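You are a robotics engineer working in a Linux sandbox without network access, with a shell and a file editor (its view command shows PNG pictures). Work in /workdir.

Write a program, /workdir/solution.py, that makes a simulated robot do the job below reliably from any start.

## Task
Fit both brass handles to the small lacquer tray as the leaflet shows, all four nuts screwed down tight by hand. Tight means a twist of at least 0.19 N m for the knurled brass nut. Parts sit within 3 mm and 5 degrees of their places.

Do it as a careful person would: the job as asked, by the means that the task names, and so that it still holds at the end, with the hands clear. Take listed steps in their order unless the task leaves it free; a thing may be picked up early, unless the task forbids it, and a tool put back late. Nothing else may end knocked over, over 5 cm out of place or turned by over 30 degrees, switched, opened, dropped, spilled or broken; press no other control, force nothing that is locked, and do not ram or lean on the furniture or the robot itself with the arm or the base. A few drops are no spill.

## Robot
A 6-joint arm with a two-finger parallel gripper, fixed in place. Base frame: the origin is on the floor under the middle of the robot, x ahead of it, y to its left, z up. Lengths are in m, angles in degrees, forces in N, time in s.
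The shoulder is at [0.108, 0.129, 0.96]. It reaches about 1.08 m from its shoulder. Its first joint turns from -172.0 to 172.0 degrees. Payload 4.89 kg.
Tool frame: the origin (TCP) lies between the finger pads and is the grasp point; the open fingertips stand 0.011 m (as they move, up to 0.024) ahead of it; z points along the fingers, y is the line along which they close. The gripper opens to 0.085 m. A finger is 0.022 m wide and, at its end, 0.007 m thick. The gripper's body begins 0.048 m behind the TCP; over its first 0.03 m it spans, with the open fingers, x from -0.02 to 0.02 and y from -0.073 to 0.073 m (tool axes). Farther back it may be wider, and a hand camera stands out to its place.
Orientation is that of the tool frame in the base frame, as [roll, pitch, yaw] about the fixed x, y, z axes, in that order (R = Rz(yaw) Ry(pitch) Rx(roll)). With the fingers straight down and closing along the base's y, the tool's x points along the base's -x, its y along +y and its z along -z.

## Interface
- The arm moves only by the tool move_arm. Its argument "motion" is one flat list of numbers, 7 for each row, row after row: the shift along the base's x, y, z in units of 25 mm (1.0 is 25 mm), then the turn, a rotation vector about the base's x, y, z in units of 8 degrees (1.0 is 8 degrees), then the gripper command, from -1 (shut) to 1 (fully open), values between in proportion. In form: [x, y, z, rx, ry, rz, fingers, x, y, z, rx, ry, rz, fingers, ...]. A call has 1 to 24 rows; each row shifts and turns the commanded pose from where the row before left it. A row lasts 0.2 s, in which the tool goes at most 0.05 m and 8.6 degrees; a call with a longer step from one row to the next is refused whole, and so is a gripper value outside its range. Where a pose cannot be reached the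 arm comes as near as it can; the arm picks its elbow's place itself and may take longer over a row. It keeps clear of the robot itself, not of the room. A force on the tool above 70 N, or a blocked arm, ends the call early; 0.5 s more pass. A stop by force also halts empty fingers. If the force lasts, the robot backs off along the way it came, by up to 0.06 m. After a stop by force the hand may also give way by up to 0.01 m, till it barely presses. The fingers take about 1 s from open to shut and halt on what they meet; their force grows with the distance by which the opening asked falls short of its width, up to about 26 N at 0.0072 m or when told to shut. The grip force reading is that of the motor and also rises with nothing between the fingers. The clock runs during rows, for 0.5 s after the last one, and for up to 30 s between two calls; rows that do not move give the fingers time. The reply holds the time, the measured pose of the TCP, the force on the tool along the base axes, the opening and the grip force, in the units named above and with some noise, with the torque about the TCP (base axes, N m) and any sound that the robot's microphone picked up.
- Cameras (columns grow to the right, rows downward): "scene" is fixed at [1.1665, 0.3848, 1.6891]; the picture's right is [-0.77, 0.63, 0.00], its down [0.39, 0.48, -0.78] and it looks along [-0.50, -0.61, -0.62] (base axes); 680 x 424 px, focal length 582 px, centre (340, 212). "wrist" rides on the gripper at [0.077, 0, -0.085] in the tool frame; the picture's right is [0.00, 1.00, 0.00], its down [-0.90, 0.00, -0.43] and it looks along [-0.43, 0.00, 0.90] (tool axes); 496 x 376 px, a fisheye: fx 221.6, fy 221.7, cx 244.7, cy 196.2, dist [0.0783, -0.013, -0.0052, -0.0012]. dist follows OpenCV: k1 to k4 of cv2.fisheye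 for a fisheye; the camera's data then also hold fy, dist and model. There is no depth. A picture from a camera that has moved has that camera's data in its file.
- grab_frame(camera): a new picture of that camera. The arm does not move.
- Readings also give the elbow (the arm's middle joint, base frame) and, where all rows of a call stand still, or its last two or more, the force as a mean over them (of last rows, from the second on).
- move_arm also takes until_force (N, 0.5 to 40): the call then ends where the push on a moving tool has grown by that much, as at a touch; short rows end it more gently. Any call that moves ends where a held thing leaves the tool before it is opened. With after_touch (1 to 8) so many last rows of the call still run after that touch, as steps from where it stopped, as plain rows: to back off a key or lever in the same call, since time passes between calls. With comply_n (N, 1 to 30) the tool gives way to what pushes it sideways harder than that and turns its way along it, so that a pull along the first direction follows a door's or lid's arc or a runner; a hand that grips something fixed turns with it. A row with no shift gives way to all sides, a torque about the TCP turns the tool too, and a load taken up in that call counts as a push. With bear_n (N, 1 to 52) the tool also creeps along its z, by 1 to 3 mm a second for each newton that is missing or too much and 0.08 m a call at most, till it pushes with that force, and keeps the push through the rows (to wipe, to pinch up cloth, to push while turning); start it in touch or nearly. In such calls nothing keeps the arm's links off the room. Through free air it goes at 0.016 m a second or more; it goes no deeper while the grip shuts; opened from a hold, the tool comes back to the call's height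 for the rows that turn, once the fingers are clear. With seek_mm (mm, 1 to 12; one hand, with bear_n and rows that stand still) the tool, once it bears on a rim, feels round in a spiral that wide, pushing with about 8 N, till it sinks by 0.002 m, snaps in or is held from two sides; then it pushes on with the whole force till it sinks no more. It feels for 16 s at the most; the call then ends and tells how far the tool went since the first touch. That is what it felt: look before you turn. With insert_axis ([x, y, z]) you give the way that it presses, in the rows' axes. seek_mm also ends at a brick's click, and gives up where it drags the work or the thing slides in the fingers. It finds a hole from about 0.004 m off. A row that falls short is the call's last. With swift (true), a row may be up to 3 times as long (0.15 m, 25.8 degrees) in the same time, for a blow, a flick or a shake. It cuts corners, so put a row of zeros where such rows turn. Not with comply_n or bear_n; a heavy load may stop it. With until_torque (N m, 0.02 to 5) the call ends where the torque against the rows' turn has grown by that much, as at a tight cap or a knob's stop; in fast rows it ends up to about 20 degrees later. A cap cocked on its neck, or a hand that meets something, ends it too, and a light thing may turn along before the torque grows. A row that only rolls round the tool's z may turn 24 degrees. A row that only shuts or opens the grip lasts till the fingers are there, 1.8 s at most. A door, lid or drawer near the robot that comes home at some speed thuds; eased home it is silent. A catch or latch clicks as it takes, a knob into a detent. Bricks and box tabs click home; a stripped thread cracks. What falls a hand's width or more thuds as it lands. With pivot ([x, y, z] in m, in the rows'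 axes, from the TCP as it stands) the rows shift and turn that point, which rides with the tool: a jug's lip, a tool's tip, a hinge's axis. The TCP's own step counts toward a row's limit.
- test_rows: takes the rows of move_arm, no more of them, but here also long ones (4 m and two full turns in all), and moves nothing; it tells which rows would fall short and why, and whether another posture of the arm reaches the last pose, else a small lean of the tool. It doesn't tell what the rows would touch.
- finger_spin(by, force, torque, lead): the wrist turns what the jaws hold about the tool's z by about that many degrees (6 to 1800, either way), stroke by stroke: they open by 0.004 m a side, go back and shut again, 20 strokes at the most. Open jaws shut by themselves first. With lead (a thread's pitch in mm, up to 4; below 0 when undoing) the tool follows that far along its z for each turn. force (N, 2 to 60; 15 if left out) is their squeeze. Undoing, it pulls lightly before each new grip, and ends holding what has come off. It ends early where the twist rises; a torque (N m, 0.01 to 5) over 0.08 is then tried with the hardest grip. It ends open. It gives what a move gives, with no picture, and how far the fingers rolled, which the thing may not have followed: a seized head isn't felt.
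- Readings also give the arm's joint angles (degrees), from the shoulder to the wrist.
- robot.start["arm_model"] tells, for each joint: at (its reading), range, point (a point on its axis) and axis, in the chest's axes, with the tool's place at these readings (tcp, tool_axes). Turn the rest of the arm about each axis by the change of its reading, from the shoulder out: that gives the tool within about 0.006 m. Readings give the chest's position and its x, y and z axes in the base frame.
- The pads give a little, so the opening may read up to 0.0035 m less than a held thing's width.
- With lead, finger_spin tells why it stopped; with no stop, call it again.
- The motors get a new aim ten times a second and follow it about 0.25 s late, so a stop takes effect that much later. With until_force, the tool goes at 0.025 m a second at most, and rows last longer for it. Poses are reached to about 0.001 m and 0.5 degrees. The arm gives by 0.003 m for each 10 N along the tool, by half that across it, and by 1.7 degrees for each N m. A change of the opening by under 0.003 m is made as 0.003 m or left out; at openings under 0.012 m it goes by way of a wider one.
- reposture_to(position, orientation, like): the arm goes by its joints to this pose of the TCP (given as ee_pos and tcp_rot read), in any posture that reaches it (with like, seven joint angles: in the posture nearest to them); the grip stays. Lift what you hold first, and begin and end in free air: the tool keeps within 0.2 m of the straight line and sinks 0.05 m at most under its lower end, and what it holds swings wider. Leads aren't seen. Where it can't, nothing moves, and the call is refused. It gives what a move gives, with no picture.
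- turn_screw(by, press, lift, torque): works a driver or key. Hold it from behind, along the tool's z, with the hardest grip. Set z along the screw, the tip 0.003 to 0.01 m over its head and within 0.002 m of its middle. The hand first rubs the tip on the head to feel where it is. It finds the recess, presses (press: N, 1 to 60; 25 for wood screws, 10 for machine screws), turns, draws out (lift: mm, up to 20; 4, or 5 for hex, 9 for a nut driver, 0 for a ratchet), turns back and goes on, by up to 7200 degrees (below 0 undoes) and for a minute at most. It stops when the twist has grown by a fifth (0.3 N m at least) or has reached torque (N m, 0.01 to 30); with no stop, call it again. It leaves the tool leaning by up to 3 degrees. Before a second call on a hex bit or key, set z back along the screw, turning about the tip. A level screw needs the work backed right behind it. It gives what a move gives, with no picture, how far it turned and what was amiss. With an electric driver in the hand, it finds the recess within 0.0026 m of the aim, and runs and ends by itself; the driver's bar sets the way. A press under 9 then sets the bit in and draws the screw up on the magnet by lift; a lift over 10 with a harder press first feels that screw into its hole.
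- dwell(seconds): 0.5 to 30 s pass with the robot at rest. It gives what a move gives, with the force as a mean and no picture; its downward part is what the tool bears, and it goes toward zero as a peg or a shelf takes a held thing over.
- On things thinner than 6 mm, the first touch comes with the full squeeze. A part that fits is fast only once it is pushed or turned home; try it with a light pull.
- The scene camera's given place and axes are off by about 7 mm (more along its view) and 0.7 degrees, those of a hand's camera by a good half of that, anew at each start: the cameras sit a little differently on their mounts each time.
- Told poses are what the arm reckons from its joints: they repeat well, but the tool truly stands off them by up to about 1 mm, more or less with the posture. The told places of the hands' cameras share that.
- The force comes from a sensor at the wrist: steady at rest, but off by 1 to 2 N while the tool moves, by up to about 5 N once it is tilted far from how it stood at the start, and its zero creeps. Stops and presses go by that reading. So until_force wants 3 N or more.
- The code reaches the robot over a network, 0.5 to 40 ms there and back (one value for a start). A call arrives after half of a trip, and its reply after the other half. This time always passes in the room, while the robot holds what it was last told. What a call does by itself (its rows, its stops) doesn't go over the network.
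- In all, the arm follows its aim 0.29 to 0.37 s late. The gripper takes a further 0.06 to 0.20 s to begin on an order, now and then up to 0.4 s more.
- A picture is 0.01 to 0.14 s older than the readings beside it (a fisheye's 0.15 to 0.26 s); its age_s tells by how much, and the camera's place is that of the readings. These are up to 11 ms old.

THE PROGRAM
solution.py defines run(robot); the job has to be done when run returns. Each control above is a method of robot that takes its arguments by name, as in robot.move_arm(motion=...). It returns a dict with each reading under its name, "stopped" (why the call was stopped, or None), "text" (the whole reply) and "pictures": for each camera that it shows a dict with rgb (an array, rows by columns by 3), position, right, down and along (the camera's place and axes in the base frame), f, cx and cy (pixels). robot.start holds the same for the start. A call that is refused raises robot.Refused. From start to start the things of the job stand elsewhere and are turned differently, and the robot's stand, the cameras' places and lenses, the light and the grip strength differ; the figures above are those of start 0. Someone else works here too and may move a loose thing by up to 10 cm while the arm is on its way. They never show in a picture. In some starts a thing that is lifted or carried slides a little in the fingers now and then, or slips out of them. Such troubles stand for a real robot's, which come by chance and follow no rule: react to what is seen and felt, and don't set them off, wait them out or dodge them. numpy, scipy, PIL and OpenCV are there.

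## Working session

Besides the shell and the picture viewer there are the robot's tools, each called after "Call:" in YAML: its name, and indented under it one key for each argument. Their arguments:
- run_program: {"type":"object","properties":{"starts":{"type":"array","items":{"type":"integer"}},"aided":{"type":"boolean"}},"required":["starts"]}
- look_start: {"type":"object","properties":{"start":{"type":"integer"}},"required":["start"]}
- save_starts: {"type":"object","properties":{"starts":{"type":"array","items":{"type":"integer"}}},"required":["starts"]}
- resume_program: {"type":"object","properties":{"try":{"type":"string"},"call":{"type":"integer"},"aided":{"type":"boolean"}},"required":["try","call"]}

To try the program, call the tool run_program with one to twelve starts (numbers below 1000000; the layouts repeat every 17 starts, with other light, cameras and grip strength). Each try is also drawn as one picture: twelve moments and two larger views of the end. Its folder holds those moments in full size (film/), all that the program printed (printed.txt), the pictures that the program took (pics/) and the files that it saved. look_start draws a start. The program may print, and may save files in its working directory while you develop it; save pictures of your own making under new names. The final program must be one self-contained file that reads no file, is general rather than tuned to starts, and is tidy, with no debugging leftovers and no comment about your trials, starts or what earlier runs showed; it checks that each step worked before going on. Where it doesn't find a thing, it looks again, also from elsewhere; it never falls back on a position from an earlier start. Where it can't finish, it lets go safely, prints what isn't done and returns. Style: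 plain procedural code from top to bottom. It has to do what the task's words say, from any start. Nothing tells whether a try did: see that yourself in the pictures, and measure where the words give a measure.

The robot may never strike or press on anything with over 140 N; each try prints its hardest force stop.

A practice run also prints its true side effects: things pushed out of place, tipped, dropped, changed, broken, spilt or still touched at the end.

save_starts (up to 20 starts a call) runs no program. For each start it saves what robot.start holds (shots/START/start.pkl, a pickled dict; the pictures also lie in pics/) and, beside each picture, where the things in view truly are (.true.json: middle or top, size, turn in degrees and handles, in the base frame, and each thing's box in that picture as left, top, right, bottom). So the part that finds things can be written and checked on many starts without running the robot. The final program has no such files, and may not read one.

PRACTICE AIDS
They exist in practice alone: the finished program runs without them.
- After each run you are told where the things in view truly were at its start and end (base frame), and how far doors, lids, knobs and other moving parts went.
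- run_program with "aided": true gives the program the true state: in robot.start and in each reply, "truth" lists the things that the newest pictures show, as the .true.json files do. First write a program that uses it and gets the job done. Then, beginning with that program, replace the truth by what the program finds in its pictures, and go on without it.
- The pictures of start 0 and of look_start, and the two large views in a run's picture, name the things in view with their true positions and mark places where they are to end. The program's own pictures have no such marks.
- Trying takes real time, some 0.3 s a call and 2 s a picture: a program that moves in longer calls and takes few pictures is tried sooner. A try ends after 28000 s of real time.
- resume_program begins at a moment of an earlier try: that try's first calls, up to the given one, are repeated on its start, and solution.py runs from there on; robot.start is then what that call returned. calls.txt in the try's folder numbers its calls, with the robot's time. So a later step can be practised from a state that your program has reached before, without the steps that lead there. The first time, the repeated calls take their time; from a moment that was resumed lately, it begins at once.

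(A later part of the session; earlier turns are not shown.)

```bash
cd /workdir && cp main.py solution.py; for s in 35 48; do echo == $s; awk '/SETBACK the post slipped/{f=1} f' runs/027_start$s/trace.txt | grep -v "found nut\|circle\|rim \|  grip\|  set \|seat" | cut -c1-120 | head -48; done
```

```text
== 35
299.4 SETBACK the post slipped out of the fingers
302.1   follow [ 0.0011 -0.0005 -0.0502] 56
354.9 found bar [0.3848 0.4515 0.783 ] [1. 0. 0.] 1.4057
354.9 found bar [0.3848 0.5055 0.783 ] [1. 0. 0.] 1.3774
354.9 found bar [0.5568 0.0215 0.769 ] [-0.08  1.    0.  ] 0.8712
354.9 found post [0.4531 0.5617 0.789 ] [-0.02  0.01  1.  ] 0.676
354.9 found post [0.2543 0.5445 0.7793] [ 0.01 -0.01  1.  ] 0.4486
354.9 found post [0.413  0.5626 0.7884] [-0.02  0.02  1.  ] 0.5971
354.9 found post [ 0.5901 -0.085   0.7943] [0.62 0.03 0.78] 0.4789
354.9   chose 177.8822 0 crowding 0.0
354.9   chose 132.8822 15 crowding 0.0
392.5 look post [ 0.5894 -0.0601  0.7896] [0.77 0.33 0.55] 0.1376 moved [-0.0007  0.0249 -0.0046]
392.5   chose 203.5259 45 crowding 9.3727
399.4 SETBACK the hand met something on its way down
402.1   follow [-0.0015  0.0009  0.3911] 56
454.8 found bar [0.4008 0.5495 0.783 ] [0.87 0.5  0.  ] 1.3285
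454.8 found bar [0.3728 0.5955 0.783 ] [0.87 0.5  0.  ] 1.2764
454.8 found post [0.6759 0.6328 0.7931] [ 0.4  -0.42  0.81] 0.833
454.8 found post [0.242  0.5451 0.7793] [ 0.01 -0.    1.  ] 0.4241
454.8 found post [0.4003 0.6815 0.7884] [-0. -0.  1.] 0.5118
454.8 found post [0.3633 0.6639 0.7889] [ 0.   -0.02  1.  ] 0.424
454.8 found post [0.6415 0.6403 0.7883] [ 0.88 -0.09  0.46] 0.1232
454.8   chose 178.2733 0 crowding 0.0
454.8   chose 133.2733 0 crowding 0.0
492.3 look post [0.4009 0.6822 0.7906] [-0.02  0.02  1.  ] 0.4621 moved [0.0007 0.0007 0.0022]
492.3   chose 228.4343 0 crowding 0.0
524.3   chose 178.3146 0 crowding 0.0
537.1   chose 133.3146 0 crowding 0.0
543.1 look post [0.3697 0.1939 0.786 ] [0. 0. 1.] 0.7941 moved [-0.0008 -0.0003 -0.0023]
585.0   tap [-0.  0.] True 0.8573 [-0.8 -0.2 -0.9] -0.1
590.2   tap [ 0.5684 -1.0568] True 0.8582 [-0.1 -0.5  0.5] -0.5
601.3   tap [-0.5684  1.0568] False 0.8487 [-0.2 -0.7 -0.2] -0.4
614.0 STEP the far right post
614.0   chose 178.4048 0 crowding 0.0
614.0   chose 358.4048 15 crowding 3.8118
625.8 SETBACK the post is no longer where it was
633.2   follow [ 0.0004 -0.0017 -0.1493] 56
685.6 found bar [0.4008 0.5495 0.783 ] [0.87 0.5  0.  ] 1.3386
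685.6 found bar [0.3728 0.5955 0.783 ] [0.87 0.5  0.  ] 1.2908
685.6 found post [0.2423 0.5456 0.7791] [ 0.02 -0.01  1.  ] 0.4564
685.6 found post [0.6896 0.6521 0.7949] [ 0.44 -0.14  0.89] 0.629
685.6 found post [0.3635 0.6639 0.7882] [-0.01 -0.01  1.  ] 0.4115
685.6 found post [0.5459 0.6054 0.7942] [-0.03  0.63  0.78] 0.4054
685.6   chose 178.2555 0 crowding 0.0
685.6   chose 358.2555 15 crowding 0.0
722.3 SETBACK the post is no longer where it was
729.5   follow [ 0.0002 -0.0001  0.0163] 56
780.9 found bar [0.4008 0.5495 0.783 ] [0.87 0.5  0.  ] 1.3437
== 48
318.2 SETBACK the post slipped out of the fingers
321.2   follow [0.0008 0.0001 0.087 ] 56
378.2 found bar [ 0.4522 -0.4296  0.783 ] [0. 1. 0.] 1.3056
378.2 found bar [ 0.5042 -0.4296  0.783 ] [0. 1. 0.] 1.294
378.2 found bar [ 0.0122 -0.6196  0.769 ] [1. 0. 0.] 0.8791
378.2 found post [ 0.6027 -0.3456  0.7777] [0.68 0.73 0.04] 0.4579
378.2 found post [ 0.8785 -0.6775  0.7917] [-0.24 -0.61  0.76] 0.3684
378.2 found post [ 0.6701 -0.3409  0.7685] [1.   0.03 0.  ] 0.2488
378.2   chose 215.6965 20 crowding 0.0
378.2   chose 50.6965 0 crowding 0.0
415.4 look post [ 0.6027 -0.3453  0.7759] [0.69 0.73 0.01] 0.5043 moved [-0.      0.0003 -0.0018]
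415.4   chose 46.5621 0 crowding 0.0
439.9   chose 185.5718 0 crowding 0.0
456.5   chose 50.6328 0 crowding 0.0
464.8 look post [ 0.1383 -0.438   0.775 ] [-0.99 -0.11 -0.  ] 0.9199 moved [-0.0002  0.0013  0.0008]
492.9   chose 185.6328 50 crowding 0.0
513.1   chose 50.6328 0 crowding 0.0
521.5 look post [ 0.1352 -0.4376  0.786 ] [0. 0. 1.] 0.7898 moved [-0.0016  0.0014  0.0006]
567.8   tap [ 0. -0.] False 0.8469 [-1.3 -1.2 -1.1] -1.1
580.2 STEP the near right post
580.2   chose 185.6732 30 crowding 0.0
580.2   chose 320.6732 30 crowding 0.0
594.0 SETBACK the post is no longer where it was
599.5   follow [ 0.0007 -0.0009  0.0517] 56
656.3 found bar [ 0.5062 -0.4316  0.783 ] [0. 1. 0.] 1.3569
656.3 found bar [ 0.4522 -0.4316  0.783 ] [0. 1. 0.] 1.3528
656.3 found bar [ 0.0122 -0.6196  0.769 ] [1. 0. 0.] 0.8845
656.3 found post [ 0.6696 -0.3409  0.7692] [1.   0.02 0.01] 0.2528
656.3 found post [ 0.8782 -0.6764  0.7923] [-0.33 -0.72  0.61] 0.3874
656.3   chose 185.7249 30 crowding 0.0
656.3   chose 50.7249 0 crowding 0.0
692.8 look post [ 0.6695 -0.3408  0.7688] [1.   0.03 0.01] 0.2615 moved [-0.0001  0.0001 -0.0004]
692.8   chose 181.4381 0 crowding 0.0
720.7   chose 185.5869 0 crowding 0.0
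737.0   chose 50.7217 0 crowding 0.0
745.2 look post [ 0.1386 -0.4367  0.775 ] [-0.99 -0.11 -0.  ] 0.9059 moved [ 0.0005  0.0017 -0.0001]
765.0   chose 185.7217 50 crowding 0.0
785.1   chose 50.7217 0 crowding 0.0
793.5 look post [ 0.1349 -0.4361  0.786 ] [0. 0. 1.] 0.7784 moved [-0.0014  0.0015 -0.0001]
822.2   detour
838.3   tap [-0. -0.] True 0.8607 [-1.2 -2.2  0.4] -0.5
844.3   tap [1.194  0.1197] False 0.8474 [-1.8 -2.3 -0.3] -1.1
856.6 STEP the left bar
856.6   chose 95.6253 0 crowding 0.0
856.6   chose 90.0 15 crowding 22.2211
865.0 SETBACK the bar is no longer where it was
868.2   follow [-0.0005 -0.0007  0.062 ] 56
924.9 found bar [ 0.5042 -0.4296  0.783 ] [0. 1. 0.] 1.3528
```

View /workdir/runs/027_start35/film.png

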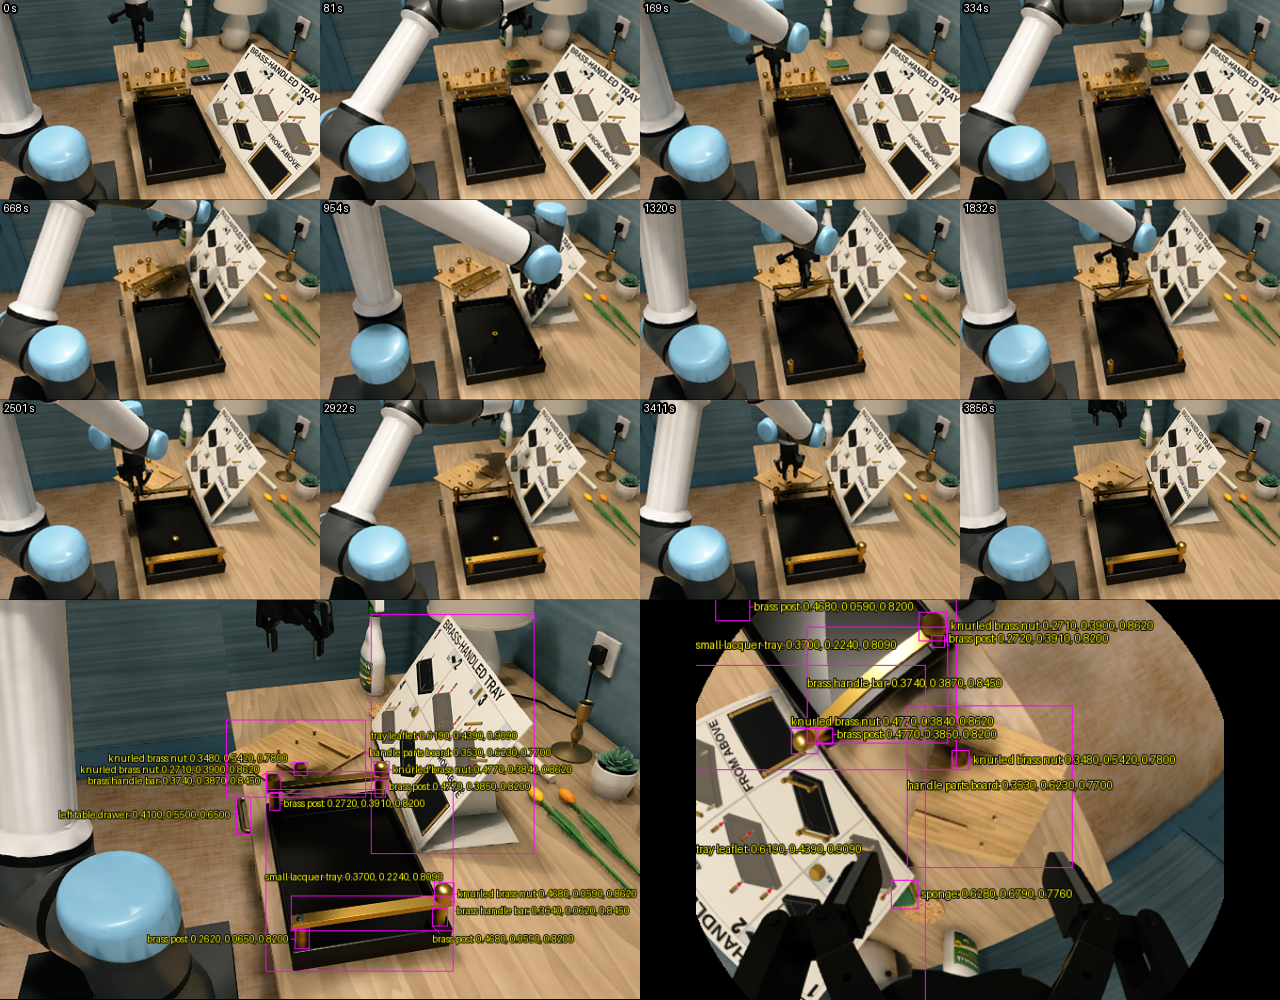

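```bash
cd /workdir && cmp main.py solution.py && wc -l solution.py && sed -n 1,420p solution.py
```

```text
1155 solution.py
"""Fits both brass handles to the lacquer tray: four posts, then two bars, then four nuts.

Each post and nut is first set down on the tray's floor (the "bench"), stood upright there and
gripped anew, so that it sits true in the fingers when it goes onto its stud.

Lengths are in m and angles in degrees. A pose is (TCP, yaw, lean): yaw is the side of the hand
that the camera is on, and a lean above zero raises that side. On the tray, "along" runs to the
robot's left along the long side and "across" runs toward the robot.
"""
from contextlib import suppress
from itertools import product

import cv2
import numpy as np
from scipy.optimize import least_squares
from scipy.spatial.transform import Rotation

UP = np.array([0.0, 0.0, 1.0])
TABLE_Z, FLOOR_Z, BOARD_Z, RIM_Z, STUD_Z = 0.760, 0.766, 0.768, 0.7975, 0.858
RIM = np.array([0.1796, 0.1196])                      # half sizes of the tray
STUD = np.array([0.1627, 0.1029])                     # a stud, from the tray's middle
FITTED_Z = {'post': 0.820, 'bar': 0.845, 'nut': 0.862}
WIDTH = {'post': 0.018, 'bar': 0.018, 'nut': 0.0255}
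PROFILE = {'post': np.array([[-0.02, 0.009], [0.02, 0.009]]),      # (height, radius)
           'nut': np.array([[-0.0115, 0.0123], [0.0045, 0.0125], [0.0075, 0.0114],
                            [0.0099, 0.0081], [0.0113, 0.0033]])}
PITCH, THREAD = 0.0015, 0.0055                        # a nut's way down: each turn, and in all
TIGHT = 0.19                                          # N m
OPEN, SHUT = 0.085, 0.0
TIP, PAD = 0.0225, 0.011                              # a gripping fingertip: reach and half width
TRAVEL_Z = 0.925
GIVE = 0.0003                                         # m that the arm gives for each N

now = {}                                              # the latest readings
job = {}                                              # what is known of the tray and the parts


class Setback(Exception):
    """A step did not work out and has to be begun again."""


class OutOfReach(Setback):
    """The arm stopped short of a pose."""


def trace(*words):
    np.set_printoptions(suppress=True, linewidth=200)
    with open('trace.txt', 'a') as file:
        print(now['t'], *[np.round(w, 4) if isinstance(w, (float, np.ndarray, list)) else w for w in words], file=file)
    if now['t'] > 4000:
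        raise SystemExit('dev cap')


# ---------------------------------------------------------------- geometry

def wrap(angle):
    return (angle + 180) % 360 - 180


def unit(angle):
    angle = np.radians(angle)
    return np.stack([np.cos(angle), np.sin(angle), 0 * angle], -1)


def heading(vector):
    return np.degrees(np.arctan2(vector[1], vector[0]))


def on_tray(along, across, z, tray=None):
    x, y, angle = job['tray'] if tray is None else tray
    return np.array([x, y, z]) + along * unit(angle) + across * unit(angle + 90)


def tray_coords(points, tray=None):
    x, y, angle = job['tray'] if tray is None else tray
    return (points - np.array([x, y, 0])) @ unit(np.array([angle, angle + 90])).T


def fitted_part(kind, place):
    """A part as it sits when fitted; place is the signs of (along, across)."""
    axis = unit(job['tray'][2] + 90) if kind == 'bar' else UP
    return {'kind': kind, 'mid': on_tray(*STUD * place, FITTED_Z[kind]), 'axis': axis}


def foot_depth(kind, axes):
    """How far the lowest point of a part lies under its middle."""
    if kind == 'bar':
        return np.full(len(axes), 0.005)
    heights, radii = PROFILE[kind].T
    rise = axes[:, 2:]
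    return (radii * np.sqrt(np.maximum(0, 1 - rise ** 2)) - heights * rise).max(1)


def skin(part):
    """Points on the surface of a part, section by section."""
    side = np.cross(part['axis'], [0.01, 0.02, 1])
    side /= np.linalg.norm(side)
    frame = np.array([side, np.cross(side, part['axis']), part['axis']])
    if part['kind'] == 'bar':
        points = [[(w, h, s) for w in (-0.01, 0.01) for h in (-0.005, 0.005)]
                  for s in np.linspace(-0.116, 0.116, 33)]
    else:
        heights, radii = PROFILE[part['kind']].T
        points = [np.interp(s, heights, radii) * unit(np.arange(0, 360, 30)) + s * UP
                  for s in np.linspace(heights[0], heights[-1], 9)]
    return part['mid'] + np.array(points) @ frame


# ---------------------------------------------------------------- cameras

def make_view(picture):
    left, _, right = np.linalg.svd(np.column_stack([picture[k] for k in ('right', 'down', 'along')]))
    return {'rgb': picture['rgb'].astype(np.float32), 'at': np.array(picture['position'], float),
            'axes': left @ right, 'focal': np.array([picture['f'], picture.get('fy', picture['f'])]),
            'centre': np.array([picture['cx'], picture['cy']]), 'dist': picture.get('dist')}


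def corrected(view, error):
    """The view with its camera shifted and turned by the error of its mount."""
    return dict(view, at=view['at'] + view['axes'] @ error[:3],
                axes=view['axes'] @ Rotation.from_rotvec(error[3:]).as_matrix())


def fisheye_gain(view, angle):
    return np.polyval([*view['dist'][::-1], 1], angle ** 2)


def project(view, points):
    local = (points - view['at']) @ view['axes']
    if view['dist'] is None:
        scale = 1 / np.maximum(local[..., 2], 1e-6)
    else:
        off_axis = np.hypot(local[..., 0], local[..., 1]) + 1e-12
        angle = np.minimum(np.arctan2(off_axis, local[..., 2]), 1.4)
        scale = angle * fisheye_gain(view, angle) / off_axis
    return view['centre'] + view['focal'] * scale[..., None] * local[..., :2]


def unproject(view, pixels, z):
    """Where the hand camera's rays through these pixels meet the height z."""
    offset = (pixels - view['centre']) / view['focal']
    angle = radius = np.linalg.norm(offset, axis=1) + 1e-12
    for _ in range(8):
        angle = radius / fisheye_gain(view, angle)
    rays = np.c_[offset * (np.sin(angle) / radius)[:, None], np.cos(angle)] @ view['axes'].T
    return view['at'] + rays * (z - view['at'][2]) / rays[:, 2:]


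def visible(view, pixels):
    """Which pixels lie in the picture, and for the hand camera clear of the fingers."""
    if view['dist'] is None:
        return ((pixels > 1) & (pixels < np.array(view['rgb'].shape[1::-1]) - 2)).all(-1)
    return ((np.linalg.norm(pixels - view['centre'], axis=-1) < 232)
            & (pixels[..., 1] > 3) & (pixels[..., 1] < 216))


def sample(image, pixels, how=cv2.INTER_LINEAR):
    return cv2.remap(image, pixels.astype(np.float32), None, how, borderMode=cv2.BORDER_REPLICATE)


def level_grid(middle, half, cell, z):
    steps = np.arange(-half, half, cell)
    x, y = np.meshgrid(middle[0] + steps, middle[1] + steps)
    return np.dstack([x, y, np.full_like(x, z)])


def outside_box(cells, cell, angle, half_length, half_width):
    """A square kernel of distances outside a turned rectangle."""
    x, y = np.meshgrid(*[np.arange(-cells, cells + 1) * cell] * 2)
    c, s, _ = unit(angle)
    return np.maximum(abs(x * c + y * s) - half_length, abs(y * c - x * s) - half_width)


# ---------------------------------------------------------------- seeing the tray

def spot_tray(view):
    """The likeliest (x, y, angle) of a black rectangle of the tray's size on wood."""
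    grid = level_grid((0, 0), 1.0, 0.005, 0.785)
    pixels = project(view, grid)
    top, seen = sample(view['rgb'], pixels), visible(view, pixels)
    warm = np.clip((top[..., 0] - top[..., 2]) / 50, 0, 1)
    dark = np.clip((110 - top.max(2)) / 60, 0, 1)
    best, best_score = None, -1
    for angle in np.arange(0.0, 180, 3):
        out = outside_box(50, 0.005, angle, *RIM)
        score = 1.0 * (np.hypot(grid[..., 0], grid[..., 1]) < 0.9)
        for cue, zone in ((dark, (out < -0.003) & (out > -0.03)), (1 - warm, out < -0.003),
                          ((1 - dark) * (1 + warm) / 2, (out > 0.012) & (out < 0.035))):
            score *= cv2.filter2D(cue * seen, -1, zone / zone.sum(), borderType=cv2.BORDER_CONSTANT)
        if score.max() > best_score:
            middle = grid.reshape(-1, 3)[score.argmax()]
            faces_robot = unit(angle + 90) @ middle < 0
            best, best_score = np.array([*middle[:2], angle + 180 * (not faces_robot)]), score.max()
    return best


def rim_edges(view, tray, reach):
    """Pixels where the black rim gives way to wood, as rows of (column, row, side of the tray)."""
    warmth = cv2.GaussianBlur(view['rgb'][..., 0] - view['rgb'][..., 2], (0, 0), 0.7)
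    middle, found = on_tray(0, 0, RIM_Z, tray), []
    for side in range(4):
        outward, lengthwise = unit(tray[2] + 90 * side), unit(tray[2] + 90 * side + 90)
        away, half = RIM[side % 2], RIM[1 - side % 2] - 0.012
        if (view['at'] - middle) @ outward > away - 0.002:
            continue
        lines = project(view, middle + np.arange(-half, half, 0.006)[:, None, None] * lengthwise
                        + np.linspace(away - reach, away + reach, 61)[:, None] * outward)
        slopes = np.gradient(sample(warmth, lines, cv2.INTER_CUBIC), axis=1)
        for line, slope in zip(lines, slopes):
            peak = slope[2:-2].argmax() + 2
            if visible(view, line).all() and slope[peak] > 4 * np.linalg.norm(line[1] - line[0]):
                near = np.linalg.norm(line - line[peak], axis=1) < 2.5
                weights = np.maximum(slope - slope[peak] / 2, 0) * near
                found.append([*(weights @ line / weights.sum()), side])
    return np.array(found).reshape(-1, 3)


def rim_misses(unknowns, views, edges):
    """How many pixels the edges lie off the rim, then how unlikely the camera's error is."""
    tray, error, misses = unknowns[:3], unknowns[3:], []
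    for view, edge in zip(views, edges):
        view = corrected(view, error) if len(error) else view
        points, side = unproject(view, edge[:, :2], RIM_Z), edge[:, 2].astype(int)
        off = ((points - on_tray(0, 0, RIM_Z, tray)) * unit(tray[2] + 90 * side)).sum(1) - RIM[side % 2]
        misses.append(off * view['focal'][0] * (view['at'][2] - RIM_Z) / ((points - view['at']) ** 2).sum(1))
    return np.concatenate(misses + [error * np.repeat([75, 30], 3)[:len(error)]])


def fit_rim(views, guess, reaches):
    """Fits the tray's pose, and the camera's error if the guess holds one, to the rim.

    Also gives the number of edge points that agree, on the worse seen pair of sides.
    """
    scales = [0.001, 0.001, 0.3, 0.001, 0.001, 0.001, 0.005, 0.005, 0.005][:len(guess)]
    for reach in reaches:
        edges = [rim_edges(corrected(view, guess[3:]) if len(guess) > 3 else view, guess[:3], reach)
                 for view in views]
        pairs = np.concatenate(edges)[:, 2] % 2
        if len(pairs) < 10:
            return guess, 0
        fit = least_squares(rim_misses, guess, args=(views, edges), loss='cauchy',
                            f_scale=max(0.3, 170 * (reach - 0.003)), x_scale=scales)
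        guess = fit.x
    agree = abs(fit.fun[:len(pairs)]) < 0.7
    return guess, min((agree & (pairs == pair)).sum() for pair in (0, 1))


# ---------------------------------------------------------------- seeing the parts

def disc(diameter):
    return cv2.getStructuringElement(cv2.MORPH_ELLIPSE, (int(diameter) | 1,) * 2)


def add_cues(view):
    """Adds maps of brass (-1 to 1), lightness, edges, green and other things that are not wood."""
    rgb = cv2.GaussianBlur(view['rgb'], (0, 0), 0.7) + 6
    red, green, blue = np.ascontiguousarray(np.log(rgb).transpose(2, 0, 1))
    pixels = np.dstack(np.indices(red.shape)[::-1])
    seen = visible(view, pixels)
    wood = seen & (red - blue > 0.45) & (red - green > 0.15) & (rgb[..., 0] > 60) & (rgb[..., 0] < 250)
    if wood.sum() < 500:
        wood = seen
    # On wood brass stands out as yellower, on the black lacquer as warmer.
    hue = 2 * green - red - blue
    excess = hue - np.median(hue[wood]) - 0.27 - 0.1 * np.clip(np.median(red[wood]) - red, 0, 1.5)
    excess[red - green < -0.02] = -1
    lacquer = np.zeros_like(seen)
    lacquer[seen] = (abs(tray_coords(unproject(view, pixels[seen], RIM_Z))) < RIM - 0.004).all(1)
    if lacquer.sum() > 500:
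        warmth = np.log((rgb[..., 0] + 4) / (rgb[..., 2] + 4))
        hue = np.where(lacquer, warmth, hue)
        excess = np.where(lacquer, warmth - np.percentile(warmth[lacquer], 70) - 0.2, excess)
    pixels_per_m = view['focal'][0] / (view['at'][2] - 0.79)
    peak = cv2.morphologyEx(green, cv2.MORPH_TOPHAT, disc(0.024 * pixels_per_m))
    glint = np.min([(peak - np.where(lacquer, np.float32(0.25), 0.13)) / 0.05, (0.13 - red + green) / 0.04,
                    (green - np.median(green[wood]) - 0.15) / 0.05], 0)
    view['brass'] = np.clip(np.maximum(excess / 0.1, glint), -1, 1) * seen
    view['light'] = green
    view['edge'] = np.dstack([cv2.Sobel(cue, -1, *way) / 8 for cue in (hue / 0.25, green / 0.3)
                              for way in ((1, 0), (0, 1))])
    view['green'] = ((green - red > 0.25) & (green - blue > 0.2)).astype(np.float32)
    view['other'] = ((red - blue < 0.2) & (view['brass'] < 0)).astype(np.float32)


def overlay(views, cue, grid):
    """The mean of a cue over the views that show a level grid from nearby; -1 where under two do."""
    total, count = 0, 0
    for view in views:
        pixels = project(view, grid)
        seen = visible(view, pixels) & (np.linalg.norm((grid - view['at'])[..., :2], axis=2) < 0.24)
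        total, count = total + sample(view[cue], pixels) * seen, count + seen
    return np.where(count >= 2, total / np.maximum(count, 1), -1).astype(np.float32)


def explain(views, sections):
    """Takes the brass that a known solid accounts for out of the views."""
    for view in views:
        mask = np.zeros(view['brass'].shape, np.uint8)
        for first in range(0, len(sections) - 1, 8):
            pixels = project(view, sections[first:first + 9].reshape(-1, 3))
            cv2.fillConvexPoly(mask, cv2.convexHull(pixels.round().astype(np.int32)), 1)
        view['brass'][(cv2.dilate(mask, np.ones((3, 3))) > 0) & (view['brass'] > 0)] = 0


def prepare(views, middle, half, known):
    """Readies views for a search round a spot, leaving out known parts and yellow sponges."""
    for view in views:
        add_cues(view)
    grid = level_grid(middle, half + 0.1, 0.002, 0.792)
    count, labels = cv2.connectedComponents((overlay(views, 'green', grid) > 0.6).astype(np.uint8))
    for label in range(1, count):
        if (labels == label).sum() > 150:
            explain(views, np.array([grid[labels == label], grid[labels == label] - 0.032 * UP]))
    for part in known:
        explain(views, skin(part))


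def across_axes(axes):
    """Two unit vectors at right angles to each axis and to each other."""
    first = np.cross(axes, [0.31, 0.53, 0.79])
    first /= np.linalg.norm(first, axis=1, keepdims=True)
    return np.stack([first, np.cross(axes, first)], 1)


def outlines(view, kind, mids, axes):
    """The silhouettes of a post or nut in many poses, as polygons of 20 corners."""
    heights, radii = PROFILE[kind].T[..., None]
    rings = mids[:, None] + axes[:, None] * heights
    centres = project(view, rings)
    a, b = (project(view, rings + e[:, None] * radii) - centres for e in across_axes(axes).swapaxes(0, 1))
    normals = unit(np.arange(0, 360, 18))[:, :2].T
    bulge = np.hypot(a @ normals, b @ normals) + 1e-9
    corners = centres[:, :, None] + ((a @ normals)[..., None] * a[:, :, None]
                                     + (b @ normals)[..., None] * b[:, :, None]) / bulge[..., None]
    return np.take_along_axis(corners, (centres @ normals + bulge).argmax(1)[:, None, :, None], 1)[:, 0]


def match(view, kind, mids, axes):
    """Scores poses by the brass in their silhouettes, the edges round them and their dark bores."""
    corners = outlines(view, kind, mids, axes)
    sides = np.roll(corners, -1, 1) - corners
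    pixels = (corners[:, :, None] + sides[:, :, None] * np.linspace(0.1, 0.9, 5)[:, None]).reshape(len(mids), -1, 2)
    sides = np.repeat(sides / 5, 5, 1)
    score = (sample(view['row sums'], pixels - [0.5, 0]) * sides[..., 1]).sum(1)
    lengths = np.linalg.norm(sides, axis=2) + 1e-6
    slopes = sample(view['edge'], pixels)
    yellower, brighter = ((slopes[..., k + 1] * sides[..., 0] - slopes[..., k] * sides[..., 1]) / lengths for k in (0, 2))
    score += 12 * (np.tanh(np.hypot(np.maximum(yellower, 0), brighter)) * lengths * visible(view, pixels)).sum(1)
    ring = unit(np.arange(0, 360, 45))[:, :2] @ across_axes(axes)
    for facing, has_bore in ((-axes, True), (axes, kind == 'post')):
        ends = mids - facing * PROFILE[kind][0, 0]
        distance = np.linalg.norm(view['at'] - ends, axis=1)
        shown = np.clip(((view['at'] - ends) * facing).sum(1) / distance - 0.2, 0, 1) * visible(view, project(view, ends))
        inner, outer = (sample(view['light'], project(view, ends[:, None] + r * ring)).mean(1) for r in (0.0022, 0.0065))
        darker = np.tanh((outer - inner) / 0.3)
        score += 2e-4 * shown * (darker - 0.1 if has_bore else -np.maximum(darker, 0)) * (view['focal'][0] / distance) ** 2
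    return score


def filling(views, part):
    """The mean of the brass map within a part's silhouettes."""
    values = []
    for view in views:
        corners = outlines(view, part['kind'], part['mid'][None], part['axis'][None])[0]
        mask = cv2.fillConvexPoly(np.zeros(view['brass'].shape, np.uint8), corners.round().astype(np.int32), 1)
        values.append(view['brass'][mask > 0])
    return np.concatenate(values).mean()


def fit_part(views, spot):
    """The post or nut that best explains the brass near a spot, or None."""
    spot = np.array([*spot[:2], 0.78])
    views = [view for view in views
             if visible(view, project(view, spot)) and np.linalg.norm((spot - view['at'])[:2]) < 0.24]
    if len(views) < 2:
        return None
    for view in views:
        sums = np.cumsum(view['brass'], 1)
        view['row sums'] = sums - sums[:, [int(project(view, spot)[0])]]
    in_tray = (abs(tray_coords(spot)) < RIM).all()
    lowest, highest = (FLOOR_Z, FLOOR_Z) if in_tray else (TABLE_Z - 0.001, BOARD_Z + 0.005)
    random, fits = np.random.default_rng(0), []
    for kind in PROFILE:
        trials = np.r_[spot[:2], FLOOR_Z, 0, 0, 0] + random.normal(0, [0.004, 0.004, 0.004, 1, 1, 1], (600, 6))
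        trials[:100, 3:], trials[100:160, 3:] = UP, -UP
        for narrowing in 0.75 ** np.arange(10):
            trials[:, 2] = trials[:, 2].clip(lowest, highest)
            trials[:, 3:] /= np.linalg.norm(trials[:, 3:], axis=1, keepdims=True)
            if in_tray:                               # on the flat floor a part either stands or lies
                trials[:, 3:] = np.where(abs(trials[:, 5:]) > 0.8, np.sign(trials[:, 5:]) * UP,
                                         unit(heading(trials[:, 3:].T)))
            mids = trials[:, :3] + foot_depth(kind, trials[:, 3:])[:, None] * UP
            scores = sum(match(view, kind, mids, trials[:, 3:]) for view in views)
            order = np.argsort(-scores)[:25]
            best = {'kind': kind, 'mid': mids[order[0]], 'axis': trials[order[0], 3:], 'score': scores.max()}
            jitter = random.normal(0, narrowing, (200, 6)) * np.repeat([0.002, 0.25], 3)
            trials = np.r_[trials[order], np.repeat(trials[order], 8, 0) + jitter]
        fits.append(best)
    part = max(fits, key=lambda fit: fit['score'])
    if part['kind'] == 'post' and part['axis'][2] < 0:
        part['axis'] = -part['axis']
    part['fill'] = filling(views, part)
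    return part if part['fill'] > 0.12 else None


def find_bars(views, middle, half):
    """The bars round a spot, whether they lie raised on their rests or flat on something."""
    peaks, bars = [], []
    for z in (0.785, 0.771):
        grid = level_grid(middle, half, 0.002, z)
        top = overlay(views, 'brass', grid)
        for angle in np.arange(0, 180, 1.5):
            out = outside_box(65, 0.002, angle, 0.115, 0.009)
            body, margin = np.clip(0.5 - out / 0.002, 0, 1), (out > 0.006) & (out < 0.012)
            score = cv2.filter2D(top, -1, body / body.sum() - margin / margin.sum() / 2, borderType=cv2.BORDER_REPLICATE)
            for row, column in np.argwhere((score > 0.8) & (score == cv2.dilate(score, np.ones((9, 9))))):
                peaks.append({'kind': 'bar', 'mid': grid[row, column] - 0.002 * UP, 'axis': unit(angle),
                              'fill': score[row, column]})
    for peak in sorted(peaks, key=lambda peak: -peak['fill']):
        if all(abs(np.cross(peak['mid'] - bar['mid'], bar['axis'])[2]) > 0.016
```

```bash
cd /workdir && sed -n 420,820p solution.py
```

```text
        if all(abs(np.cross(peak['mid'] - bar['mid'], bar['axis'])[2]) > 0.016
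               or np.linalg.norm(peak['mid'] - bar['mid']) > 0.2 for bar in bars):
            bars.append(peak)
    return bars


def find_parts(views, middle, half):
    """All loose bars, posts and nuts round a spot, but for those printed on the leaflet."""
    parts = find_bars(views, middle, half)
    for bar in parts:
        explain(views, skin(bar))
    grid = level_grid(middle, half, 0.002, 0.778)
    along, across = tray_coords(grid, job['first tray']).transpose(2, 0, 1)
    closed = (across < -0.14) & (abs(along) < 0.31)
    for _ in range(20):
        top = np.where(closed, -1, cv2.GaussianBlur(overlay(views, 'brass', grid), (0, 0), 2.5))
        if top.max() < 0.1:
            break
        spot = grid.reshape(-1, 3)[top.argmax()]
        closed |= np.linalg.norm(grid - spot, axis=2) < 0.015
        part = fit_part(views, spot)
        if part:
            parts.append(part)
            explain(views, skin(part))
    return parts


def find_clutter(views, middle, half):
    """Points on the tops of things beside the tray that are neither wood nor brass."""
    grid = level_grid(middle, half, 0.004, 0.786)
    found = cv2.morphologyEx((overlay(views, 'other', grid) > 0.7).astype(np.uint8), cv2.MORPH_OPEN, disc(5))
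    return grid[(found > 0) & (abs(tray_coords(grid)) > RIM + 0.01).any(2)]


def find_circle(view, guess, radius, reach):
    """The middle of a level circle near the guess, and the share of its edge that shows."""
    image = np.log(cv2.GaussianBlur(view['rgb'], (0, 0), 0.6) + 25)
    ring = unit(np.arange(0, 360, 10))
    for half in (reach, 0.0006):
        mids = level_grid(guess, half, half / 14, guess[2]).reshape(-1, 3)
        inner, outer = (sample(image, project(view, mids[:, None] + r * ring), cv2.INTER_CUBIC)
                        for r in (radius - 0.0006, radius + 0.0006))
        scores = np.tanh(np.linalg.norm(inner - outer, axis=2) / 0.5).mean(1)
        guess = mids[scores.argmax()]
    return guess, scores.max()


# ---------------------------------------------------------------- moving the arm

def hand(yaw, lean):
    return Rotation.from_euler('yxz', [lean, 180, yaw], degrees=True).as_matrix()


def pose_with(tool_point, place, yaw, lean):
    """The pose that brings a point of the tool frame to a place."""
    return place - hand(yaw, lean) @ tool_point, yaw, lean


def at_height(pose, z):
    return np.array([*pose[0][:2], z]), *pose[1:]


def note(reply):
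    axes = Rotation.from_euler('xyz', reply['tcp_rot'], degrees=True).as_matrix()
    now.update(reply, tcp=np.array(reply['ee_pos']), axes=axes)
    now['pose'] = now['tcp'], heading(axes[:, 0]), np.degrees(np.arcsin(axes[2, 0]))


def twist_of_wrist(pose):
    """How far the last joint is from the middle of its range in a pose."""
    reach = pose[0][:2] - job['column']
    return wrap(pose[1] - heading(reach) + np.degrees(np.arcsin(min(1, 0.134 / np.linalg.norm(reach)))) - 180)


def rows_through(poses, step=0.045, turn=7.5):
    """Shifts and turns from the measured pose through the poses, within the wrist's range."""
    start, axes, rows = now['pose'], now['axes'], []
    for goal in poses:
        swing = twist_of_wrist(goal) - twist_of_wrist(start)
        swing += wrap(goal[1] - start[1] - swing)
        shift, tilt = goal[0] - start[0], goal[2] - start[2]
        count = int(max(np.linalg.norm(shift) / step, np.hypot(swing, tilt) / turn)) + 1
        for share in np.arange(1, count + 1) / count:
            before, axes = axes, hand(start[1] + share * swing, start[2] + share * tilt)
            rows.append([*shift / count / 0.025, *Rotation.from_matrix(axes @ before.T).as_rotvec(degrees=True) / 8])
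        start = goal
    return rows


def flatten(rows):
    return [float(value) for row in rows for value in (*row, 2 * job['width'] / OPEN - 1)]


def drive(robot, rows, **guard):
    """Runs rows; True if the guard ended them at a touch."""
    for first in range(0, len(rows), 24):
        note(robot.move_arm(motion=flatten(rows[first:first + 24]), **guard))
        held = job['held']
        if held and now['opening'] < held['width'] - 0.008:
            job['held'] = None
            raise Setback(f"the {held['kind']} slipped out of the fingers")
        if 'out of reach' in now['text']:
            raise OutOfReach('the arm does not get there')
        if now['stopped']:
            if not guard:
                raise Setback(now['stopped'])
            return True
    return False


def grip(robot, width):
    job['width'] = min(width, OPEN)
    drive(robot, [[0] * 6])


def creep(robot, distance, step=0.001, force=3):
    """Goes up (or, below zero, down) in short steps; True if it met something."""
    count = int(abs(distance) / step) + 1
    return drive(robot, [[0, 0, distance / count / 0.025, 0, 0, 0]] * count, until_force=force)


def rise(robot, z=TRAVEL_Z):
    """Goes straight up to a height, or as far as the arm reaches there."""
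    if now['tcp'][2] < z - 0.03:
        with suppress(OutOfReach):
            drive(robot, rows_through([at_height(now['pose'], z)], step=0.025))


def detour(pose):
    """A way to a pose on which the hand turns where the arm has room for it."""
    room = np.array([*job['room'][:2], pose[0][2]])
    return [(room, *now['pose'][1:]), (room, *pose[1:]), pose]


def travel(robot, pose):
    """Goes up, over and, feeling its way, down to a pose, and comes to rest there."""
    rise(robot)
    over = at_height(pose, max(pose[0][2], TRAVEL_Z))
    try:
        drive(robot, rows_through([over]) + [[0] * 6] * 2)
    except OutOfReach:
        trace('  detour')
        drive(robot, rows_through(detour(over)) + [[0] * 6] * 2)
    if pose[0][2] < TRAVEL_Z - 0.001 and drive(robot, rows_through([pose], step=0.005) + [[0] * 6] * 2, until_force=6):
        job['blocked'].append(pose)
        raise Setback('the hand met something on its way down')


def settle(robot, pose, tool_points):
    """Goes to a nearby pose and corrects it till the tool's points stand over their places."""
    places = pose[0] + np.atleast_2d(tool_points) @ hand(*pose[1:]).T
    for tolerance in np.geomspace(0.0003, 0.001, 16):
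        drive(robot, rows_through([pose], step=0.02) + [[0] * 6])
        misses = (now['tcp'] + np.atleast_2d(tool_points) @ now['axes'].T - places)[:, :2]
        if np.linalg.norm(misses, axis=1).max() < tolerance:
            return
    raise Setback('the arm cannot hold the pose')


def reachable(robot, poses):
    """Whether the arm gets to the poses from above, with some room to spare round each."""
    way = detour(at_height(poses[0], max(poses[0][0][2], TRAVEL_Z)))
    way += [(tcp + 0.008 * unit(angle) - 0.004 * UP, yaw, lean) for tcp, yaw, lean in poses for angle in (0, 90, 180, 270)]
    return 'would fall short' not in robot.test_rows(motion=flatten(rows_through(way, step=1, turn=90)[:24]))['text']


def obstacles(but=None):
    """Points on all that the hand must keep clear of."""
    points = [skin(part).reshape(-1, 3) for part in known_parts(but)] + [job['clutter']]
    for sign in (-1, 1):
        for share in np.linspace(-1, 1, 61):
            points.append([on_tray(*(RIM - inset) * place, RIM_Z) for place in ((sign, share), (share, sign))
                           for inset in (0, 0.008)])
        points.append([on_tray(*STUD * (sign, side), z) for side in (-1, 1) for z in (0.81, 0.83, STUD_Z)])
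    points.append([on_tray(along, -0.14 - 0.095 * share, TABLE_Z + 0.265 * share, job['first tray'])
                   for along in np.arange(-0.28, 0.32, 0.02) for share in np.linspace(0, 1, 15)])
    return np.concatenate(points)


def crowding(poses, width, points):
    """By how many mm the hand, opened to a width, lacks a safe gap to the points."""
    half, gap = width / 2, 0.006
    boxes = np.array([[(-PAD, half, -0.02), (PAD, half + 0.008, TIP)],
                      [(-0.018, half, -0.05), (0.018, half + 0.025, -0.012)],
                      [(-0.045, -0.075, -0.3), (0.045, 0.075, -0.048)],
                      [(0.04, -0.03, -0.13), (0.1, 0.03, -0.065)]])
    for tcp, yaw, lean in poses:
        local = (points - tcp) @ hand(yaw, lean)
        local[:, 1] = abs(local[:, 1])
        for low, high in boxes:
            gap = min(gap, np.maximum(low - local, local - high).max(1).min())
    return 1000 * (0.006 - gap)


def choose(robot, options, points):
    """Of options (cost, opening, poses), the poses that are cheapest, least crowded and within reach."""
    def total(option):
        cost, width, poses = option
        lack = crowding(poses, width, points)
        return cost + lack / 2 + 3 * max(0, lack - 6)

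    for _, width, poses in sorted(options, key=total):
        if reachable(robot, poses):
            trace('  chose', *poses[0][1:], 'crowding', crowding(poses, width, points))
            return poses
    raise Setback('no pose for it is within reach')


# ---------------------------------------------------------------- looking

def photo(robot, pose=None):
    """A view from the hand camera at a pose, or as near to it as the arm comes."""
    try:
        if pose:
            travel(robot, pose)
    except OutOfReach:
        note(robot.dwell(seconds=0.5))
    return corrected(make_view(robot.grab_frame(camera='wrist')['pictures']['wrist']), job['camera error'])


def known_parts(but=None):
    return [part for part in job['loose'] if part is not but] + [fitted_part(*item) for item in job['fitted']]


def locate_tray(robot):
    """Finds the bare tray, and from its rim how the hand camera truly sits on its mount."""
    for attempt in range(4):
        if attempt:
            travel(robot, (job['home'] + 0.1 * unit(120 * attempt), 180, 0))
        guess = spot_tray(make_view(robot.grab_frame(camera='scene')['pictures']['scene']))
        view = photo(robot, (on_tray(0, -0.03, 1.13, guess), guess[2] + 90, 0))
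        found, support = fit_rim([view], np.r_[spot_tray(view), np.zeros(6)], (0.02, 0.008, 0.005))
        trace('spotted', guess, found, support)
        if support < 20:
            continue
        guess = found[:3]
        middle = on_tray(0, 0, 0.9, guess)
        yaw = -twist_of_wrist((middle, 0, 0))
        views = [photo(robot, (middle, yaw + turn, 0)) for turn in (135, 45, -45, -135)]
        views += [photo(robot, (on_tray(0.07, 0, 1.0, guess), yaw + turn, 0)) for turn in (-135, -45, 45, 135)]
        found, support = fit_rim(views, np.r_[guess, np.zeros(6)], (0.02, 0.008, 0.004, 0.004))
        trace('tray', found, support)
        if support > 150:
            job['tray'] = job['first tray'] = found[:3]
            job['camera error'] = found[3:]
            job['camera'] = (corrected(views[-1], found[3:])['at'] - now['tcp']) @ now['axes']
            job['room'] = on_tray(0.15, 0, 0)
            return
    raise Setback('the tray was not found')


def follow_tray(robot):
    """Finds the tray anew round the place where it last stood."""
    for turn in (90, 90, 60, 120):
        view = photo(robot, (on_tray(0, -0.02, TRAVEL_Z), job['tray'][2] + turn, 0))
        tray, support = fit_rim([view], job['tray'], (0.006, 0.004))
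        trace('  follow', tray - job['tray'], support)
        if support >= 40:
            job['tray'] = tray
            return
        shifts = np.arange(-0.12, 0.121, 0.03)
        tray, support = max((fit_rim([view], job['tray'] + shift, (0.02, 0.008, 0.004))
                             for shift in product(shifts, shifts, (-12, 0, 12))), key=lambda fit: fit[1])
        trace('  searched', tray - job['tray'], support)
        if support >= 18:
            job['tray'] = tray
    check_tray(robot)


def measure_tray(robot, along=0.0, across=-0.02, turn=90):
    """Corrects the tray's pose by a look at its rim; False if the rim is not where it was."""
    view = photo(robot, (on_tray(along, across, TRAVEL_Z), job['tray'][2] + turn, 0))
    tray, support = fit_rim([view], job['tray'], (0.006, 0.004))
    trace('  rim', along, across, tray - job['tray'], support)
    if support >= 18:
        job['tray'] = tray
    return support >= 18


def check_tray(robot, *station):
    if not (station and measure_tray(robot, *station) or measure_tray(robot)):
        raise Setback('the tray is not where it was')


def check_corner(robot, corner):
    """Measures the tray from right over a corner, where a fitted bar does not hide the rim."""
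    check_tray(robot, (RIM[0] - 0.007 - job['camera'][0]) * corner[0], 0.08 * corner[1], 90 - 90 * corner[0])


def survey(robot, wide):
    """Looks over the table beside the tray, or over the tray and all round it, for loose parts."""
    tray, views = job['first tray'], []
    stations = np.arange(-0.24, 0.7, 0.11) if wide else np.arange(0.2, 0.6, 0.11)
    for across, row in ((0.075, stations), (-0.075, stations[::-1])):
        for along in row:
            yaw = tray[2] + (150 if along < 0 else 0)
            for lean in (0, 25) if wide and along > 0.4 else (0,):
                pose = pose_with(job['camera'], on_tray(along, across, 1.035, tray), yaw, lean)
                if reachable(robot, [pose]):
                    views.append(photo(robot, pose))
    middle, half = on_tray(stations.mean(), 0, 0, tray), np.ptp(stations) / 2 + (0.2 if wide else 0.16)
    job['loose'] = []
    prepare(views, middle, half, known_parts())
    job['clutter'] = find_clutter(views, middle, half)
    job['loose'] = find_parts(views, middle, half)
    for part in job['loose']:
        trace('found', part['kind'], part['mid'], part['axis'].round(2), float(part['fill']))


def next_part(robot, kind):
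    """The loose part of a kind to take next: a clearly seen one in the tray or with room round it."""
    def cost(part):
        room = min([np.linalg.norm(other['mid'] - part['mid']) for other in known_parts(part)] + [0.06])
        in_tray = (abs(tray_coords(part['mid'])) < RIM).all()
        failures = sum(np.linalg.norm(spot - part['mid']) < 0.015 for spot in job['tried'])
        return failures - in_tray - 10 * room - min(part['fill'], 0.5) * 4

    if not any(part['kind'] == kind for part in job['loose']):
        survey(robot, wide=True)
    parts = [part for part in job['loose'] if part['kind'] == kind]
    if not parts:
        raise Setback(f'no loose {kind} is in sight')
    part = min(parts, key=cost)
    job['tried'].append(part['mid'])
    return part


def look_at(robot, part):
    """Measures a loose part anew from close by."""
    spot = part['mid']
    if part['kind'] == 'bar':
        yaws = heading(part['axis']) + np.array([-90, 90])
    else:
        yaws = job['tray'][2] + np.arange(0, 360, 45)
    offsets = (0.1, 0.07, 0.145), (0.1, -0.07, 0.145), (0.06, 0, 0.145)
    options = [(abs(wrap(yaw - job['tray'][2] - 45)) / 100 + lean / 7, OPEN,
                [at_height(pose_with(offset, spot, yaw, lean), TRAVEL_Z) for offset in offsets])
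               for yaw in yaws for lean in (0, 15, 30)]
    views = [photo(robot, pose) for pose in choose(robot, options, obstacles())]
    prepare(views, spot, 0.1, known_parts(part))
    if part['kind'] == 'bar':
        found = max(find_bars(views, spot, 0.16), key=lambda bar: bar['fill'], default=None)
    else:
        grid = level_grid(spot, 0.024, 0.002, 0.778)
        top = cv2.GaussianBlur(overlay(views, 'brass', grid), (0, 0), 2.5)
        found = fit_part(views, grid.reshape(-1, 3)[(top - 10 * np.linalg.norm((grid - spot)[..., :2], axis=2)).argmax()])
    if found is None:
        raise Setback(f"the {part['kind']} is no longer where it was")
    trace('look', found['kind'], found['mid'], found['axis'].round(2), float(found['fill']), 'moved', found['mid'] - part['mid'])
    if found['kind'] != part['kind']:
        raise Setback(f"what seemed a {part['kind']} is a {found['kind']}")
    part.update(found)


# ---------------------------------------------------------------- taking and setting down

def tip_depth(lean):
    """How far the lowest corner of a gripping finger lies under the TCP."""
    return TIP * np.cos(np.radians(lean)) + PAD * abs(np.sin(np.radians(lean)))


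def pinch_point(lean):
    """The point between the pads, near their lowest corner, that is put on a part's middle."""
    return np.array([-0.006 * np.clip(lean / 30, -1, 1), 0, 0.02])


def grasp_pose(part, yaw, lean):
    foot = part['mid'][2] - foot_depth(part['kind'], part['axis'][None])[0]
    if part['kind'] == 'bar':
        low = foot - 0.004 if foot > 0.776 else foot + 0.002
    elif part['kind'] == 'post':
        low = foot + (0.014 if part['axis'][2] > 0.7 else 0.002)
    else:
        low = foot + 0.003
    return at_height(pose_with(pinch_point(lean), part['mid'], yaw, lean), low + tip_depth(lean))


def grip_width(part, yaw):
    """How wide a part is between fingers that close at right angles to a yaw."""
    ends_on = part['kind'] == 'post' and abs(part['axis'] @ unit(yaw + 90)) > 0.7
    return 0.04 if ends_on else WIDTH[part['kind']]


def take(robot, part, pose):
    """Lowers the fingers round a part, feeling their way, grips it and lifts it."""
    width = grip_width(part, pose[1])
    grip(robot, width + 0.014)
    above = at_height(pose, pose[0][2] + 0.038)
    travel(robot, above)
    settle(robot, above, pinch_point(pose[2]))
    if creep(robot, pose[0][2] - now['tcp'][2], step=0.002):
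        trace('  touched', now['tcp'][2] - pose[0][2], now['ft_force'])
        if now['tcp'][2] > pose[0][2] + 0.007:
            job['blocked'].append(pose)
            raise Setback(f"something is in the way of the fingers at the {part['kind']}")
        drive(robot, rows_through([at_height(pose, now['tcp'][2] + 0.003)]))
    grip(robot, SHUT)
    drive(robot, [[0] * 6] * 2)
    trace('  grip', now['tcp'] - pose[0], now['opening'], now['grasp_force'], now['ft_force'])
    if abs(now['opening'] - width) > 0.004:
        job['blocked'].append(pose)
```

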